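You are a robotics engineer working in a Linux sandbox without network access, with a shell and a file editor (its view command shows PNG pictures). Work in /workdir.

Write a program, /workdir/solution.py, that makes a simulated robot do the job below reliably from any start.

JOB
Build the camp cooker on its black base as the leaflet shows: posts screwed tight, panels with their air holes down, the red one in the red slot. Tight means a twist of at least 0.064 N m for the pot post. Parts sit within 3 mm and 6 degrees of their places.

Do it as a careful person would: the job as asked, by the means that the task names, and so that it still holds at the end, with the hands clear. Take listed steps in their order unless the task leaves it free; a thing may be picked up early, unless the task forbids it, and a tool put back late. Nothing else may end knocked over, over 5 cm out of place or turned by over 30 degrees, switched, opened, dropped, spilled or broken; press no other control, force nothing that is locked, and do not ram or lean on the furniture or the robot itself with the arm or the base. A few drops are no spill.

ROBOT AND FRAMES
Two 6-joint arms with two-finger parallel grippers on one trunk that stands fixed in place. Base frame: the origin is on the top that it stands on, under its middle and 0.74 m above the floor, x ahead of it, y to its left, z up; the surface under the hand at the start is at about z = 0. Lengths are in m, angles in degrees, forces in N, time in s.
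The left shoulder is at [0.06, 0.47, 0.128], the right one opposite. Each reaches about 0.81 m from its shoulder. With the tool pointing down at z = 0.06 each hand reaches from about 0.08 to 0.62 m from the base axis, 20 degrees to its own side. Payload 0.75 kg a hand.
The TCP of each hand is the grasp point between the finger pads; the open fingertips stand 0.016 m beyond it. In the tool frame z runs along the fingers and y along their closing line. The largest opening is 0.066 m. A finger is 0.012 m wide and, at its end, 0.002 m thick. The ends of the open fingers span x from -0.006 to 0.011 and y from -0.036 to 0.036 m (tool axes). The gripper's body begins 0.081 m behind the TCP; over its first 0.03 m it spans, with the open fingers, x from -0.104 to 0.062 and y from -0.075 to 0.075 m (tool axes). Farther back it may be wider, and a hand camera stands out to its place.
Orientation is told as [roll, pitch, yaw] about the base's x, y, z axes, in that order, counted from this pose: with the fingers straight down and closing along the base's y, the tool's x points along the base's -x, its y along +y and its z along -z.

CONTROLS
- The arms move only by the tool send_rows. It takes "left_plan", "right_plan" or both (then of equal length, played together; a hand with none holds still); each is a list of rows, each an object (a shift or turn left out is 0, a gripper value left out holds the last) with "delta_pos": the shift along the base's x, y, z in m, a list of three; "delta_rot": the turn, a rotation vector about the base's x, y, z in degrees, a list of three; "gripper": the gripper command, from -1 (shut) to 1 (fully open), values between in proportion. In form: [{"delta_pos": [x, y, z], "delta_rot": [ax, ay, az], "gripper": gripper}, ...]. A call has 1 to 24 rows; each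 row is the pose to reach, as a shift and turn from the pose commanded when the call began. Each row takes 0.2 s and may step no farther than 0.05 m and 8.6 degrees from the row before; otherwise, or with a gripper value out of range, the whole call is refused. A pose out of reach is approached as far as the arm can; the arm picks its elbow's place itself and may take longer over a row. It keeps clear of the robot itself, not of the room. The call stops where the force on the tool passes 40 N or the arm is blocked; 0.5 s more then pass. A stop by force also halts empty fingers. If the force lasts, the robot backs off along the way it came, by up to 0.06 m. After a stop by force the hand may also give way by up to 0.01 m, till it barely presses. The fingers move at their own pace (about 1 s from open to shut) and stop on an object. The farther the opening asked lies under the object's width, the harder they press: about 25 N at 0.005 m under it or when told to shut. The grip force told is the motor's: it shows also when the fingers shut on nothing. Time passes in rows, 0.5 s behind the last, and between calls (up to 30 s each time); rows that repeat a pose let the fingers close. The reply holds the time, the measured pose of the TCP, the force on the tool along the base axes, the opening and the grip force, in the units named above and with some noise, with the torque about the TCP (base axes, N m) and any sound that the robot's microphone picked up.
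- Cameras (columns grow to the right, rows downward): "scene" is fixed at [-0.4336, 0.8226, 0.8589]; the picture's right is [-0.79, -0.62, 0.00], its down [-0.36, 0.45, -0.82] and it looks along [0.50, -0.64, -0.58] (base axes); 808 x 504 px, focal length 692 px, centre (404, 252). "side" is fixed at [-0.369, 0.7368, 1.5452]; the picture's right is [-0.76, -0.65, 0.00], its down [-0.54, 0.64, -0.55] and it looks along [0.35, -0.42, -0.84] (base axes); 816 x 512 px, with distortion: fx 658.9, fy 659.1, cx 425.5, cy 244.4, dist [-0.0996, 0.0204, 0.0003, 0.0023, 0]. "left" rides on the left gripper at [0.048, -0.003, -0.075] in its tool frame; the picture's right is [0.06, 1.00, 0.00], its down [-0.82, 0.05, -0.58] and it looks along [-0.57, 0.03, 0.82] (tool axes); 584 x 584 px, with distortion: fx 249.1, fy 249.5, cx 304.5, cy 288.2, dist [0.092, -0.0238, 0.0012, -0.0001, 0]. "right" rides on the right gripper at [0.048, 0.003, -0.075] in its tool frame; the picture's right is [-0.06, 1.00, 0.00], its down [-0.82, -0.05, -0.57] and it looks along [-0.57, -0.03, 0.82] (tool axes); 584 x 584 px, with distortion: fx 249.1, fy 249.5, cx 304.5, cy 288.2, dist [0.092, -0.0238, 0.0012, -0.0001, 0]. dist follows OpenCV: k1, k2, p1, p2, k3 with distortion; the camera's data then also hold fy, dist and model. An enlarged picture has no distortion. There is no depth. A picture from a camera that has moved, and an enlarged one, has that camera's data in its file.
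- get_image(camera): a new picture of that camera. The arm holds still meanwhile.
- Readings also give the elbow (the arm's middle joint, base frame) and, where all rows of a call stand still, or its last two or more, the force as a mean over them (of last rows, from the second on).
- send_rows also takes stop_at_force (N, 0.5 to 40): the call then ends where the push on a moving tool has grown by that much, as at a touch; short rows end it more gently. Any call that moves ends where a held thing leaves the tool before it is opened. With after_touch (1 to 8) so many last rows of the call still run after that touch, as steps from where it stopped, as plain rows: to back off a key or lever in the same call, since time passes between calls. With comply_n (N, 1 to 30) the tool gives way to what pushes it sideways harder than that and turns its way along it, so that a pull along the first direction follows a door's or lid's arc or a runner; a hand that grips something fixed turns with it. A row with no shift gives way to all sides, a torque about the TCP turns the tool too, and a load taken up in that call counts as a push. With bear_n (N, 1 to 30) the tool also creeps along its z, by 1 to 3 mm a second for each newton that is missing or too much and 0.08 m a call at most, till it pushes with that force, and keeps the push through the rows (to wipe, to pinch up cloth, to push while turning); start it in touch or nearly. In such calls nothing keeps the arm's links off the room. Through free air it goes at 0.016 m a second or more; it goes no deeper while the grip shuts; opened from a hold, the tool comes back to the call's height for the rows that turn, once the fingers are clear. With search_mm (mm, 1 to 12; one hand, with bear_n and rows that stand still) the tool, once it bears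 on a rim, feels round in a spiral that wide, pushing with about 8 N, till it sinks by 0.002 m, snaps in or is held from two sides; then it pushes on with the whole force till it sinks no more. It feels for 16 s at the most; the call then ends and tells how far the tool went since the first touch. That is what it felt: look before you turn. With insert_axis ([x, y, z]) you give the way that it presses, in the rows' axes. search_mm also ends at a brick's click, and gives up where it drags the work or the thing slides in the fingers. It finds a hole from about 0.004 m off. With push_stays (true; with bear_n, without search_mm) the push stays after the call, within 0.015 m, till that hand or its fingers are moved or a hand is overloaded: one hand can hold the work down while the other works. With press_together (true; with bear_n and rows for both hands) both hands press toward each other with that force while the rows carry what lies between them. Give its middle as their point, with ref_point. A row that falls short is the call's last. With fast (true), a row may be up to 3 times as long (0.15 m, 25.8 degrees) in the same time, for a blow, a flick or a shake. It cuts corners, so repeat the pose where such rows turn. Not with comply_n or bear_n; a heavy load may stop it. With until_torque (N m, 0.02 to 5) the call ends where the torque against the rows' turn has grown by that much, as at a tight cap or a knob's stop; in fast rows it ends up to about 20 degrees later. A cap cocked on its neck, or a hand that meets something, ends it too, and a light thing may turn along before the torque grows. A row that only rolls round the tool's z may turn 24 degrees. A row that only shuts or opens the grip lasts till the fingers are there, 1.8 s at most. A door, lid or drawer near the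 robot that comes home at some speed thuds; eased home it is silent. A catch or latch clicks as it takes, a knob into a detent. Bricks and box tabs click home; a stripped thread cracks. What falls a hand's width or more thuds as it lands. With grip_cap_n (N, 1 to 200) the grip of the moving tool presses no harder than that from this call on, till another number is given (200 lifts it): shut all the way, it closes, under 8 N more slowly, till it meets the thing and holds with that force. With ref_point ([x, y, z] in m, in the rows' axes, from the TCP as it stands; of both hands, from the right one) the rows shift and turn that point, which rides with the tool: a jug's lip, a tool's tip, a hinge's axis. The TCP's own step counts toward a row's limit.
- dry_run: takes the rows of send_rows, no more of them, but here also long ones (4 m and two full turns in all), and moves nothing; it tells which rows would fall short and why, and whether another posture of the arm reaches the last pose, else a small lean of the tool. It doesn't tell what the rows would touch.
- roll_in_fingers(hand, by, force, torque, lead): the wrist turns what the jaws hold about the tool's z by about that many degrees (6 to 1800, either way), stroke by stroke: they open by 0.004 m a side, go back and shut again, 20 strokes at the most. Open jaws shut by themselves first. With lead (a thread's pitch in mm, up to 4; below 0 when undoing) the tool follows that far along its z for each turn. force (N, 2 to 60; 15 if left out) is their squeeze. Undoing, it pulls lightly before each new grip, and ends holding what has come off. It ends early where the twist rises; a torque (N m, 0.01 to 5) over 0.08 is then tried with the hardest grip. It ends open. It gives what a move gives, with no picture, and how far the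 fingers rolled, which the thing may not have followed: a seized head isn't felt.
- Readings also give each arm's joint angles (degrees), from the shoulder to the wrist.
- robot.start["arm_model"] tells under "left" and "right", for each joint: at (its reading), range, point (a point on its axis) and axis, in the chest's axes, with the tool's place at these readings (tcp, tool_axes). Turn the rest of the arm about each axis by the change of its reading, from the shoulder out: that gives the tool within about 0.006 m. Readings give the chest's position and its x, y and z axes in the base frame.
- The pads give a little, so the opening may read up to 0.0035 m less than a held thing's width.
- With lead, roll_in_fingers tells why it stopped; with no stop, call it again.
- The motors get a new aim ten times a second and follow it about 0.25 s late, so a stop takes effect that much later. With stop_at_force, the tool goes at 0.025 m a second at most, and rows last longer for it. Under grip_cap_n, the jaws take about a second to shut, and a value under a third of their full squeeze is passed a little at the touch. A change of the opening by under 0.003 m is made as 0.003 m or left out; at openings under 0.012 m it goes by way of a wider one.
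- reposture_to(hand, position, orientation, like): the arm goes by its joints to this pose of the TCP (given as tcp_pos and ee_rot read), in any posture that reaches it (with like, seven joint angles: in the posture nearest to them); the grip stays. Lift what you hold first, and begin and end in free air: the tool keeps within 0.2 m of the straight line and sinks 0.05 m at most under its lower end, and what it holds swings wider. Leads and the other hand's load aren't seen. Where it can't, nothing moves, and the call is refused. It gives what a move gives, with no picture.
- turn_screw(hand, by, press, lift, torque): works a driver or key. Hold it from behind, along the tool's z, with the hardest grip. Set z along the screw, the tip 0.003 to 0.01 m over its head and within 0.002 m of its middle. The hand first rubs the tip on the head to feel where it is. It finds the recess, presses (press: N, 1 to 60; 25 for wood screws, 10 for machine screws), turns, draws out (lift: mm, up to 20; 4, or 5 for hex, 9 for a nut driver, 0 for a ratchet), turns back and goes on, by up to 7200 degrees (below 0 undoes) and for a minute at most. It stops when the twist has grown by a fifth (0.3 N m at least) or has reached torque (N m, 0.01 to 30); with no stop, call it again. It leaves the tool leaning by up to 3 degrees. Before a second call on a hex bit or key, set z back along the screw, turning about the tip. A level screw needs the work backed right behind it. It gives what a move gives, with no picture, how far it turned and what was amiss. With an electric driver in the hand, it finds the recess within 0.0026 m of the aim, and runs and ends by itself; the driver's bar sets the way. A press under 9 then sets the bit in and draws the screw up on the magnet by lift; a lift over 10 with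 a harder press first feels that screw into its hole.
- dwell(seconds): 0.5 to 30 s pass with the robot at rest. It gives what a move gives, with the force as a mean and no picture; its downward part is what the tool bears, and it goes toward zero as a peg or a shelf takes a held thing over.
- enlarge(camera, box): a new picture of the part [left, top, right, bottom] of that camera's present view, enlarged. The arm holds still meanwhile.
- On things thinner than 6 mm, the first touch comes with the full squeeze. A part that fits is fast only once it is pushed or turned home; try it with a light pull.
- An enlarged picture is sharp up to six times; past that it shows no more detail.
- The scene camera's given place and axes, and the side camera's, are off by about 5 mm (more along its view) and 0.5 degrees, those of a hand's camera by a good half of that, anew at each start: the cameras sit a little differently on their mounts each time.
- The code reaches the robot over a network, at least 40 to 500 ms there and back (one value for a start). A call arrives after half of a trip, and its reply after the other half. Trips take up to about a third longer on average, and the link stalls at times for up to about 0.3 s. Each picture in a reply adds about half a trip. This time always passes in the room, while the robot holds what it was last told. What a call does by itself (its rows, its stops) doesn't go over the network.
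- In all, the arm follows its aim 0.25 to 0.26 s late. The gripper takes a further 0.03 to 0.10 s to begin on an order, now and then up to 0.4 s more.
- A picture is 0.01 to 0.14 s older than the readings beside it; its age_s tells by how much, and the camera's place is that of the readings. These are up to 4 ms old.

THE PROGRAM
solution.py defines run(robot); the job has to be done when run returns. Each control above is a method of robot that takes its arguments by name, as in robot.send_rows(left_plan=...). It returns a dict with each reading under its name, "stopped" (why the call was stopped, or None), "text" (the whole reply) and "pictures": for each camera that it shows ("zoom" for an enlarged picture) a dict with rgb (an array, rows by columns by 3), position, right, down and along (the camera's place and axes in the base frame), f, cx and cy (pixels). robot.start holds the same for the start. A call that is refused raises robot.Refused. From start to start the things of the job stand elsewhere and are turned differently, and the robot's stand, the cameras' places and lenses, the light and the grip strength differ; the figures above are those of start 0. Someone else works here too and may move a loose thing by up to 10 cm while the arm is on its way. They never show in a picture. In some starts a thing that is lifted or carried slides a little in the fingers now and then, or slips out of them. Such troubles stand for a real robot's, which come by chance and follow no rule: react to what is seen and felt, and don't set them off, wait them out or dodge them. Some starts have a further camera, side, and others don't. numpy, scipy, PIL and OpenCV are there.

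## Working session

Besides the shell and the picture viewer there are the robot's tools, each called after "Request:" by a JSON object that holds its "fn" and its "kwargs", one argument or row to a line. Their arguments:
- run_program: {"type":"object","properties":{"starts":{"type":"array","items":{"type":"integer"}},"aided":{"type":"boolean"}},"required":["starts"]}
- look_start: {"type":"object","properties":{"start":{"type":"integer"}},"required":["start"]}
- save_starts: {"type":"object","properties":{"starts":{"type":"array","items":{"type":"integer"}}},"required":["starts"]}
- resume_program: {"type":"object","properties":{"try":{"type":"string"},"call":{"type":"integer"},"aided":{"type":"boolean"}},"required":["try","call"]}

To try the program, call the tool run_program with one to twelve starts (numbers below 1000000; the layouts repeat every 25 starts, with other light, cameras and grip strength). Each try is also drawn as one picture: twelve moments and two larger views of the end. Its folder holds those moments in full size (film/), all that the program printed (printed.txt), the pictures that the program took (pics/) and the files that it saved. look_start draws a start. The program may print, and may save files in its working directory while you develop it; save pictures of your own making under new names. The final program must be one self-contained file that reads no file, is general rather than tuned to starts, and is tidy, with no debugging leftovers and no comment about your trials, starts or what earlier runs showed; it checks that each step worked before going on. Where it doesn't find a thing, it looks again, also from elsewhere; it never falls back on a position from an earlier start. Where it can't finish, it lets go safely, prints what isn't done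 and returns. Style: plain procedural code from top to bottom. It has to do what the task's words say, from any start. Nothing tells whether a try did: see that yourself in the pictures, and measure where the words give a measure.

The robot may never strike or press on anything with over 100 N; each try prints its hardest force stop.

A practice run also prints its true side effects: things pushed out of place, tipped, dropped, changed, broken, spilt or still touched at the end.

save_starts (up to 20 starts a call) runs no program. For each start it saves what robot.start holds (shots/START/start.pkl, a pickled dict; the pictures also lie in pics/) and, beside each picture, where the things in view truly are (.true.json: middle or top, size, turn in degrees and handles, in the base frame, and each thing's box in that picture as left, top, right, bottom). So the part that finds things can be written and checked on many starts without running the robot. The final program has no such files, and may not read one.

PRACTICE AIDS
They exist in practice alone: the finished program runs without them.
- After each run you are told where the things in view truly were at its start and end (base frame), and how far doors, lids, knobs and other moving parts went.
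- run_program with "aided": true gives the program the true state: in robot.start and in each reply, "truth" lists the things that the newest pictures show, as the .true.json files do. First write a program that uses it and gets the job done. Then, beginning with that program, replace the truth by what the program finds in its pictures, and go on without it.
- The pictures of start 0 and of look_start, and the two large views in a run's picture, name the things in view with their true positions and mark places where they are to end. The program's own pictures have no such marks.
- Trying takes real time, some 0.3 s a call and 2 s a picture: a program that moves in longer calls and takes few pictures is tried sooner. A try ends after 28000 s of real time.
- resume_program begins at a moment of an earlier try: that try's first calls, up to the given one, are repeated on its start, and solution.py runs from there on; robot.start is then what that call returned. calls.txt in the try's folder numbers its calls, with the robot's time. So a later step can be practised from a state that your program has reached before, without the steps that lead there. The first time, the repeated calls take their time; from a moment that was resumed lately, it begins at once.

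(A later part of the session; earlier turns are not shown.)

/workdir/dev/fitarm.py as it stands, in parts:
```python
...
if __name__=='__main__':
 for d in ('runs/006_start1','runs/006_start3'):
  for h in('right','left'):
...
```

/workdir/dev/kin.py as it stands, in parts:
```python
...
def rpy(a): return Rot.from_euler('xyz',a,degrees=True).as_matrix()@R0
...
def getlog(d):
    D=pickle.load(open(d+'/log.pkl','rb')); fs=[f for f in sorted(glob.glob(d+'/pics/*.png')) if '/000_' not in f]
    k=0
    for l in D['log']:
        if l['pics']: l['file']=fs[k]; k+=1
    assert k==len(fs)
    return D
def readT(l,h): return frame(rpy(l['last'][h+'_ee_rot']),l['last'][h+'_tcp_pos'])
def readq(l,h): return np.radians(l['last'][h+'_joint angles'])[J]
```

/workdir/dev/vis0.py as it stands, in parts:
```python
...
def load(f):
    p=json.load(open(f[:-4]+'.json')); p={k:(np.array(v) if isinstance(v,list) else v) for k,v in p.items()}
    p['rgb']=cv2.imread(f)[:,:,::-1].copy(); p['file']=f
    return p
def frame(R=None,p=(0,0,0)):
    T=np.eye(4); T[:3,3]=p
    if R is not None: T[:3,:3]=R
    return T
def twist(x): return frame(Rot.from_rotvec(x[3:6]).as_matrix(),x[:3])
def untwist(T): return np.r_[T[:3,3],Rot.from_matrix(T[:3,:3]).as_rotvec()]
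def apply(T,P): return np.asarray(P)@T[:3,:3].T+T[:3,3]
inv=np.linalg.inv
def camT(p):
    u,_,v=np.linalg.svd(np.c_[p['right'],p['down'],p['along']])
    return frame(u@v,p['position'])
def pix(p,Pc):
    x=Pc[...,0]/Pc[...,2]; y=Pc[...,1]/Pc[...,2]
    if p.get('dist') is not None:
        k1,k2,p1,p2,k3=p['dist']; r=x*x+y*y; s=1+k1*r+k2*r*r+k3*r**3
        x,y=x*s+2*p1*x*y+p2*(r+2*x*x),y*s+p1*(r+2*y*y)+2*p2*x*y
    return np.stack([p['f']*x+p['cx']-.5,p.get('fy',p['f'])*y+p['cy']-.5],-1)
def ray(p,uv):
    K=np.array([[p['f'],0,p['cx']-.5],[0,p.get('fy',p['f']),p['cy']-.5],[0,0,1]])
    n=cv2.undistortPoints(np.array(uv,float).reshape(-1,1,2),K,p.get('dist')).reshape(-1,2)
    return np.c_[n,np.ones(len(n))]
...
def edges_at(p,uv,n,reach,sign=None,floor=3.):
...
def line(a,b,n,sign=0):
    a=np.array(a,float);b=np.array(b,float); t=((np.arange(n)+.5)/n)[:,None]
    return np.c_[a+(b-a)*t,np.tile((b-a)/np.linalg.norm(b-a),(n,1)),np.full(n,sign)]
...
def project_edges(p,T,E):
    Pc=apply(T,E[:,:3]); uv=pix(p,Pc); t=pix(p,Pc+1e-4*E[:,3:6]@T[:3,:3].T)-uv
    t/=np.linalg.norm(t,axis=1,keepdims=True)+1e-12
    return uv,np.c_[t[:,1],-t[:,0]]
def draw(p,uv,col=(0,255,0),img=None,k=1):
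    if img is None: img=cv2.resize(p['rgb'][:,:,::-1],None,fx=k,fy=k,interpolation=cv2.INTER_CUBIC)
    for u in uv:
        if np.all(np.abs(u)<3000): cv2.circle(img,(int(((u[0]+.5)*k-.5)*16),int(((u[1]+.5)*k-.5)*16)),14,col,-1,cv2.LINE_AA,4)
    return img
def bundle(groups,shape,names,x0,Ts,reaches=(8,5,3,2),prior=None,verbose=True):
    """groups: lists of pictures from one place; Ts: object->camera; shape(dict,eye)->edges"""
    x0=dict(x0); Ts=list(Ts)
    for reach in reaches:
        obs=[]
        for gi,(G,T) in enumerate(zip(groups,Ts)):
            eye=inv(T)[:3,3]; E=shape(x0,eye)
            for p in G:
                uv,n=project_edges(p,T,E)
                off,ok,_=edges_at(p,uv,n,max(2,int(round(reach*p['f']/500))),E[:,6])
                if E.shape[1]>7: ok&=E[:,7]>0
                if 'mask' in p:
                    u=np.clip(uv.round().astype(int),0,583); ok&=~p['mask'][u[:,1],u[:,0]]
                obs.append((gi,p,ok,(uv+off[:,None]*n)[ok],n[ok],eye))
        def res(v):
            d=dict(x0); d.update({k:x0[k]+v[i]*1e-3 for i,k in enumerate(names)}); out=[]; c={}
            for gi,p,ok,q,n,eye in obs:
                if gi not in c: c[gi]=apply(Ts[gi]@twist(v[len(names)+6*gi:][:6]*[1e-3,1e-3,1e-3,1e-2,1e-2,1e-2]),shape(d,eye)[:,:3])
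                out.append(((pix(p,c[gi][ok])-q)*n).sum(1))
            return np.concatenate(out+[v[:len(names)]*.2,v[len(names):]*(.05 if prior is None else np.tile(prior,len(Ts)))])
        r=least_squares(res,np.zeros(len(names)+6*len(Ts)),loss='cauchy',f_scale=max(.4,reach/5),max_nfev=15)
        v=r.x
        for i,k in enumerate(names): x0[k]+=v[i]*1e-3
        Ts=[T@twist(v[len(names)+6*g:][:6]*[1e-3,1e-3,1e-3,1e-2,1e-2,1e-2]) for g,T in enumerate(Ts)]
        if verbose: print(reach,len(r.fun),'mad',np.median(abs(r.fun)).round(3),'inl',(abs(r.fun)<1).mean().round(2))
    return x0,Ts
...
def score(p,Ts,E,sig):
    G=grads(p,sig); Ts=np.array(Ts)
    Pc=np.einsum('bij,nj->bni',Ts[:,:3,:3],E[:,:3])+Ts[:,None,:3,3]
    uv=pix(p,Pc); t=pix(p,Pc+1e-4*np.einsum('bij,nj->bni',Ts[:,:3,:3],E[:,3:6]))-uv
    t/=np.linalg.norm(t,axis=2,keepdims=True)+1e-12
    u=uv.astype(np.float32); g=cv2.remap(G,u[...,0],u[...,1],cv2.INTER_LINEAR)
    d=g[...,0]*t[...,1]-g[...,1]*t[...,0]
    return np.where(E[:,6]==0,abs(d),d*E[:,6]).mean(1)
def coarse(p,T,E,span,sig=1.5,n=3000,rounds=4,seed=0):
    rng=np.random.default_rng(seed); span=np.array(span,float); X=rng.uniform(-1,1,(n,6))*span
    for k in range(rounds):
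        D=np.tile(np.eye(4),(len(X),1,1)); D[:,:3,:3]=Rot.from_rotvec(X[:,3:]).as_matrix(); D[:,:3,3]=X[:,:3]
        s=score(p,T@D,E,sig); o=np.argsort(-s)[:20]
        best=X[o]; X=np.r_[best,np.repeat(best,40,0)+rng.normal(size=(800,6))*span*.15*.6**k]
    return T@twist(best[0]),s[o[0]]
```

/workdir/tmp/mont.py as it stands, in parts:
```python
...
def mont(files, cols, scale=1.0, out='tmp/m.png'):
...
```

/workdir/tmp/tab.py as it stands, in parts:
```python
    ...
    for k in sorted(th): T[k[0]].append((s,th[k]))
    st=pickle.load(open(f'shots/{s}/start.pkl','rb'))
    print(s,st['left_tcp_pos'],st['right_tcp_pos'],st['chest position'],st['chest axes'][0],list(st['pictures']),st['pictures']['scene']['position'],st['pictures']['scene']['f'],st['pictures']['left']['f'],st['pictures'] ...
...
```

View /workdir/tmp/m.png

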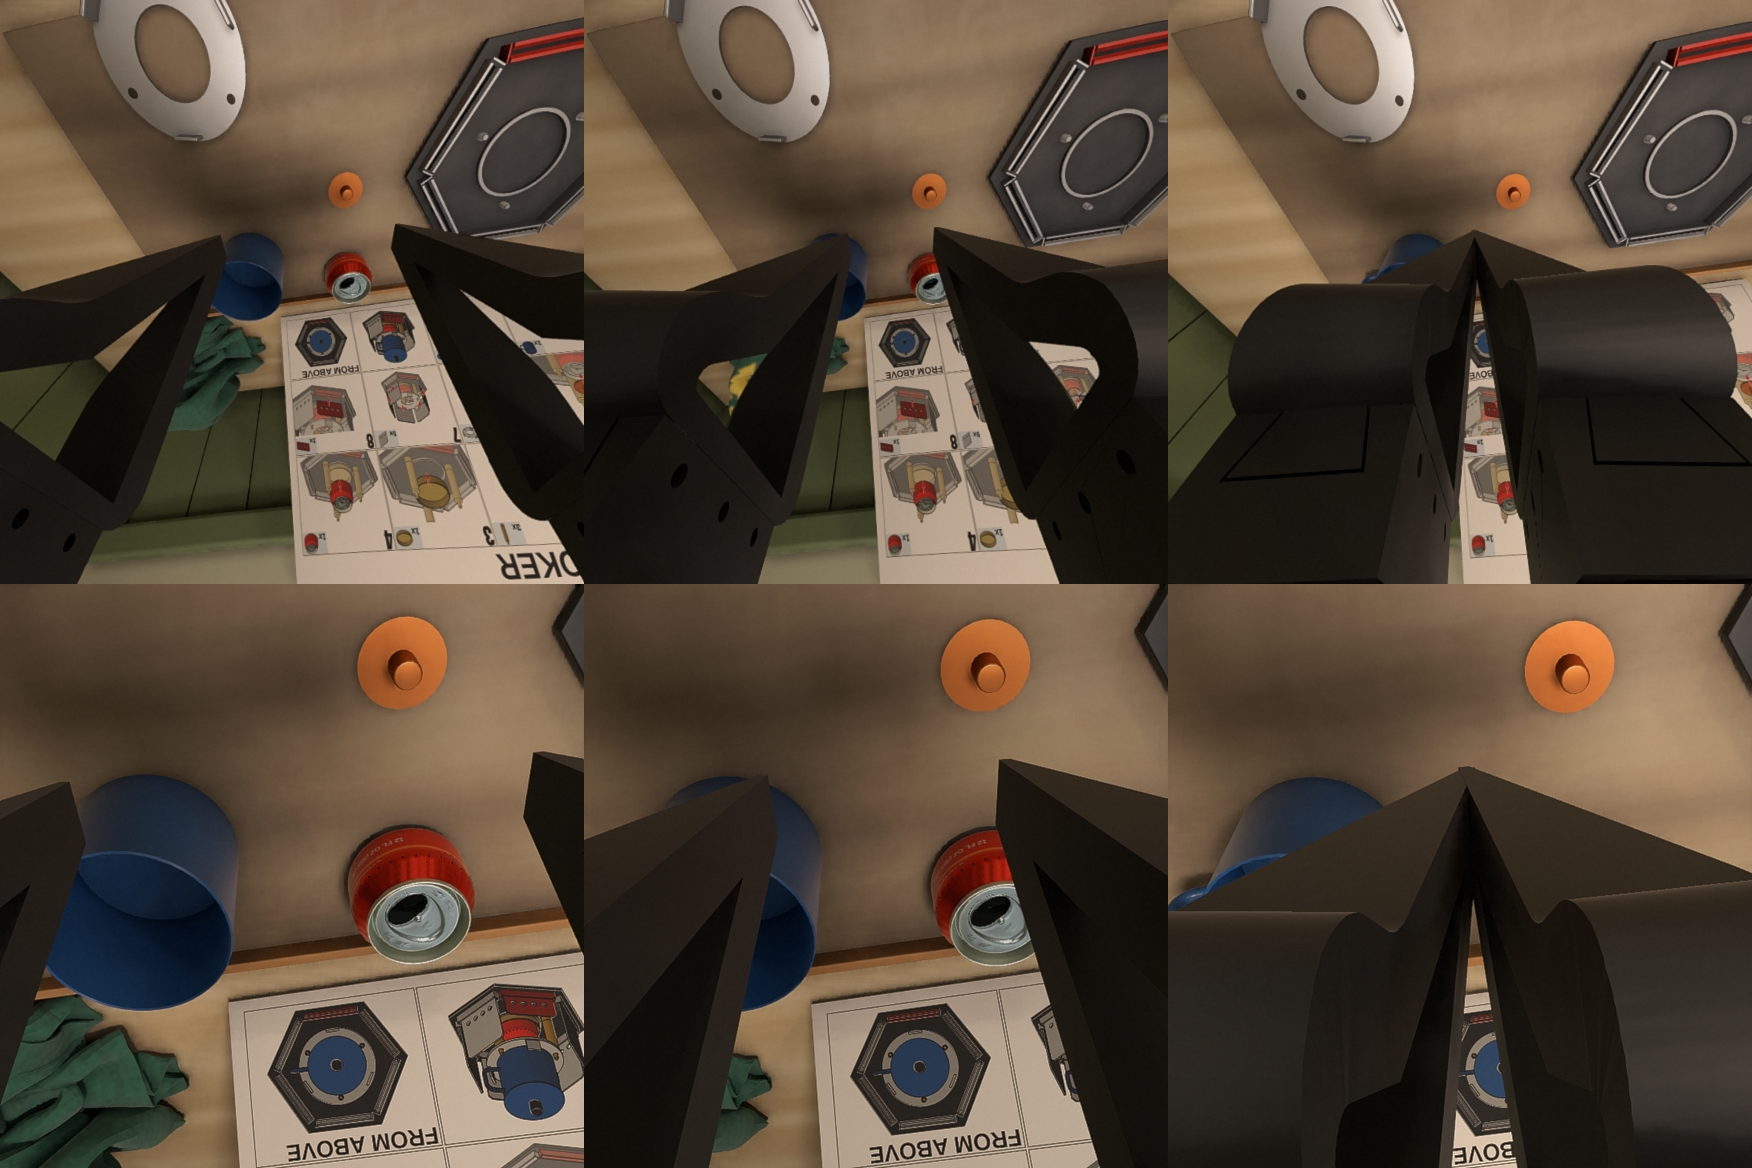

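```bash
cd /workdir; cat > tmp/a.py <<'E'
import sys; sys.path.insert(0,'dev')
from kin import *
np.set_printoptions(precision=2,suppress=True,linewidth=200)
D=getlog('runs/006_start1')
F=[l for l in D['log'] if l['tag']=='fing']
P=[load(l['file']) for l in F[:8]]; w=[.066,.066,.033,.033,.0165,.0165,0,0]
M=inv(readT(F[0],'right'))@camT(P[0])
def tri(obs):
    A=[];b=[]
    for i,s,u in obs:
        d=M[:3,:3]@ray(P[i],[u])[0]; o=M[:3,3].copy()-[0,s*w[i]/2,0]; d/=np.linalg.norm(d)
        Q=np.eye(3)-np.outer(d,d); A.append(Q); b.append(Q@o)
    x=np.linalg.lstsq(np.concatenate(A),np.concatenate(b),rcond=None)[0]; return x*1e3
print('A-',tri([(1,-1,(69,199)),(3,-1,(183,192))]),'A+',tri([(1,1,(534,169)),(3,1,(416,176))]))
print('B-',tri([(1,-1,(84,263)),(3,-1,(193,258))]),'B+',tri([(1,1,(524,233)),(3,1,(412,240))]))
print('hole tip',tri([(0,-1,(207,272)),(2,-1,(254,270))]),tri([(0,1,(411,259)),(2,1,(366,262))]))
print('hole root',tri([(0,-1,(113,505)),(2,-1,(197,497))]),tri([(0,1,(543,482)),(2,1,(455,487))]))
print('inner-far root',tri([(0,-1,(126,518)),(2,-1,(207,512))]),tri([(0,1,(526,508)),(2,1,(442,503))]))
print('valley',tri([(0,-1,(84,303)),(2,-1,(182,298)),(6,-1,(276,295))]),tri([(0,1,(555,277)),(2,1,(443,283)),(6,1,(332,291))]))
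print('hump',tri([(2,-1,(140,292)),(6,-1,(262,285))]),tri([(2,1,(490,272)),(6,1,(348,280))]))
print('outer edge meets hump',tri([(0,-1,(0,298)),(2,-1,(110,294))]))
ims=[cv2.convertScaleAbs(P[i]['rgb'][170:450,:,::-1],alpha=2.5) for i in (0,2,4,6)]
mont(ims,2,1.6)
E
python3 tmp/a.py
```

```text
A- [11.54  1.37 16.3 ] A+ [11.89  1.53 16.56]
B- [ 1.69  1.53 15.02] B+ [ 2.25  1.28 15.94]
hole tip [ 4.15 -1.07  1.54] [0.61 7.01 9.24]
hole root [-14.84  -6.09 -55.19] [-14.09  11.76 -53.96]
inner-far root [-19.19  -4.86 -56.22] [-23.1   11.35 -54.59]
valley [ 22.64  -3.83 -38.86] [ 24.94   5.99 -41.45]
hump [ 29.41  -4.25 -46.04] [ 31.16   7.13 -48.31]
outer edge meets hump [ 26.03 -12.96 -41.07]
```

View /workdir/tmp/m.png

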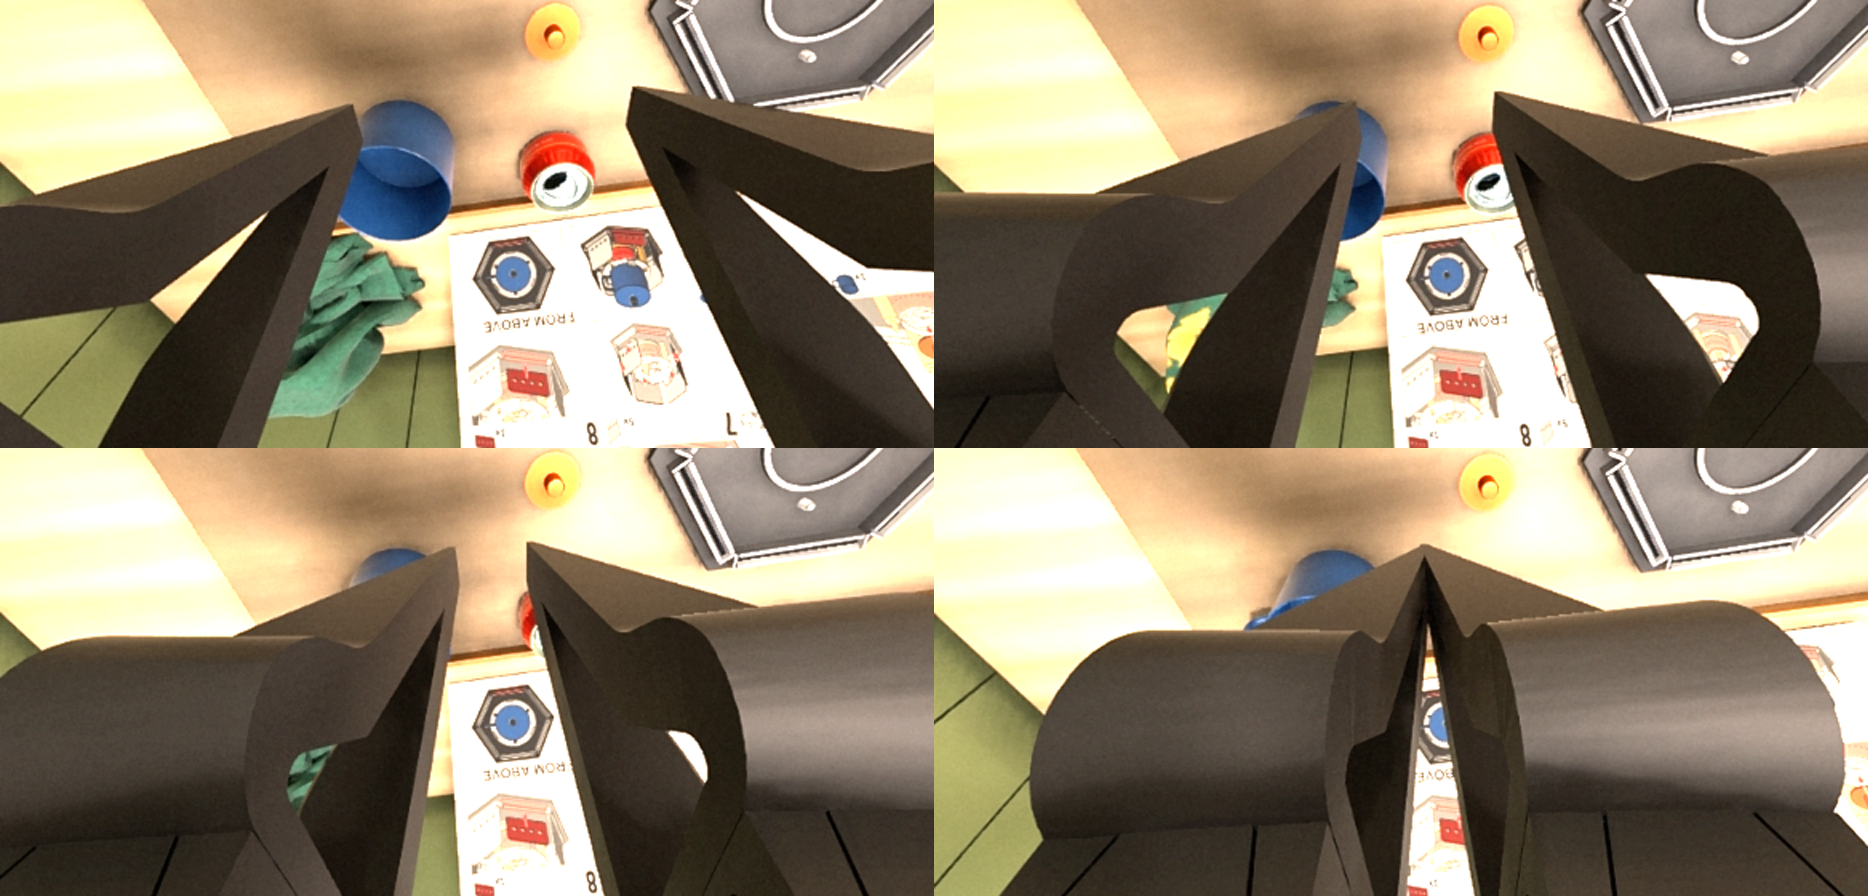

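```bash
cd /workdir; cat > dev/fitfing.py <<'E'
import sys; sys.path.insert(0,'dev')
from kin import *
np.set_printoptions(precision=2,suppress=True,linewidth=200)
x0=dict(ax=11,ay=0,az=16,bx=1,by=0,bz=15.5,ox=11,oy=1.5,cx=26,cy=14.5,dx=-20.5,dy=8,hx=30.,vx=23.8,vy=5)
x0={k:v*1e-3 for k,v in x0.items()}
def fshape(d,w):
    E=[]
    for s in(1,-1):
        P=lambda x,y,z:[x,s*(y+w/2),z]
        A=P(d['ax'],d['ay'],d['az']);B=P(d['bx'],d['by'],d['bz'])
        L=[line(A,B,12,-s)[1:-1],line(P(d['ox'],d['oy'],.016),P(d['cx'],d['cy'],-.041),20,s)[:16],line(B,P(d['dx'],d['dy'],-.055),20,-s)[:18],line(P(d['hx'],.010,-.047),P(d['hx'],.022,-.047),8,s)]
        for k,l in enumerate(L): E.append(np.c_[l,np.full(len(l),(k!=0 and k!=2) or w>.012)])
    return np.concatenate(E)
sets=[]
for d in ('runs/006_start1','runs/006_start3'):
    D=getlog(d); F=[l for l in D['log'] if l['tag']=='fing']
    for h,G in(('right',F[:8]),('left',F[8:])):
        P=[load(l['file']) for l in G]
        for p,w in zip(P,[.066,.066,.033,.033,.0165,.0165,0,0]): p['w']=w
        sets.append((d[-1]+h,P[:6],inv(camT(P[0]))@readT(G[0],h)))
for s in range(25):
    st=pickle.load(open(f'shots/{s}/start.pkl','rb'))
    for h in('right','left'):
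        p=st['pictures'][h]; p['w']=.066
        sets.append((f's{s}{h}',[p],inv(camT(p))@frame(rpy(st[h+'_ee_rot']),st[h+'_tcp_pos'])))
Mn={h:np.mean([s[2] for s in sets if s[0].endswith(h)],0) for h in('right','left')}
for h in Mn:
    u,_,v=np.linalg.svd(Mn[h][:3,:3]); Mn[h][:3,:3]=u@v; print(h,inv(Mn[h]).round(5).tolist())
T0=[Mn['right' if s[0].endswith('right') else 'left'] for s in sets]
E=fshape(x0,.066)
print([score(sets[0][1][0],[T0[0]],E*[1,1,1,1,1,1,sg,1],3)for sg in(1,-1)])
SG=1 if score(sets[0][1][0],[T0[0]],E,3)[0]>0 else -1
V=[]
for s,T in zip(sets,T0):
    T2,_=coarse(s[1][0],T,E*[1,1,1,1,1,1,SG,1],[.005,.004,.005,0,0,0],sig=2,n=1500,rounds=3); V.append(untwist(inv(T)@T2))
V=np.array(V); names=[k for k in x0 if k not in('vx','vy')]; S6=np.array([1e-3]*3+[.01745]*3)
V=V/S6; x=dict(x0)
for reach in(8,6,4,3,2):
    obs=[]
    for i,(s,T) in enumerate(zip(sets,T0)):
        for p in s[1]:
            E=fshape(x,p['w']); uv,n=project_edges(p,T@twist(V[i]*S6),E)
            off,ok,_=edges_at(p,uv,n,int(reach*p['f']/250),E[:,6]*SG,5); ok&=E[:,7]>0
            obs.append((i,p,ok,(uv+off[:,None]*n)[ok],n[ok]))
    def res(v):
        d={k:x[k]+(v[names.index(k)]*1e-3 if k in names else 0) for k in x}; U=v[len(names):].reshape(-1,6); c={w:fshape(d,w)[:,:3] for w in(.066,.033,.0165)}
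        return np.concatenate([((pix(p,apply(T0[i]@twist(U[i]*S6),c[p['w']][ok]))-q)*n).sum(1) for i,p,ok,q,n in obs]+[(U*[.2,.2,.2,1.5,1.5,1.5]).ravel(),v[:len(names)]*.1])
    v=np.r_[np.zeros(len(names)),V.ravel()]
    for it in range(2):
        r=res(v); Jm=np.array([(res(v+1e-3*e)-r)/1e-3 for e in np.eye(len(v))]).T
        dv=0
        for k in range(5):
            w=1/(1+((r+(Jm@dv if k else 0))/max(.4,reach/5))**2); w[-len(v):]=1
            dv=-np.linalg.solve(Jm.T@(Jm*w[:,None]),Jm.T@(w*r))
        v=v+dv
    x={k:x[k]+(v[names.index(k)]*1e-3 if k in names else 0) for k in x}; V=v[len(names):].reshape(-1,6)
    print(reach,np.median(abs(r)),(abs(r)<1).mean())
print({k:float(round(v*1e3,2)) for k,v in x.items()},SG)
print(V.mean(0),V.std(0))
for i in range(4): print(sets[i][0],untwist(T0[i]@inv(T0[i]@twist(V[i]*S6)))/S6)
ims=[draw(p,project_edges(p,T0[i]@twist(V[i]*S6),fshape(x,p['w']))[0]) for i,p in((0,sets[0][1][0]),(0,sets[0][1][3]),(3,sets[3][1][4]))]
mont(ims,3,1)
E
time python3 dev/fitfing.py
```

```text
right [[-0.05983, -0.81664, -0.57405, 0.04773], [0.99821, -0.04894, -0.03441, 0.00301], [1e-05, -0.57508, 0.8181, -0.07436], [0.0, 0.0, 0.0, 1.0]]
left [[0.05972, -0.81656, -0.57416, 0.04769], [0.99822, 0.04888, 0.03432, -0.00264], [4e-05, -0.57519, 0.81802, -0.07497], [0.0, 0.0, 0.0, 1.0]]
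[array([0.48]), array([-0.48])]
8 0.17321531718435618 0.9096228868660599
6 0.1226432146189625 0.9422143088378115
4 0.10417098087425754 0.9547026848954043
3 0.09694679843471254 0.9563406098983502
2 0.08842660210051784 0.9712780421481985
{'ax': 6.97, 'ay': 0.22, 'az': 16.63, 'bx': -1.54, 'by': 0.18, 'bz': 16.59, 'ox': 8.29, 'oy': 3.12, 'cx': 19.98, 'cy': 27.39, 'dx': -27.78, 'dy': 7.56, 'hx': 27.76, 'vx': 23.8, 'vy': 5.0} 1
[ 0.01  0.33  0.49 -0.01 -0.   -0.01] [2.19 1.49 3.17 0.2  0.17 0.19]
1right [-1.34  2.19  0.9  -0.   -0.09  0.29]
1left [-1.13 -0.49 -0.77 -0.11  0.05  0.12]
3right [-0.32 -0.55  2.39  0.19 -0.37 -0.11]
3left [ 0.3  -1.79  2.22 -0.01  0.3  -0.23]
real	0m22.004s
user	0m23.028s
sys	0m0.833s
```

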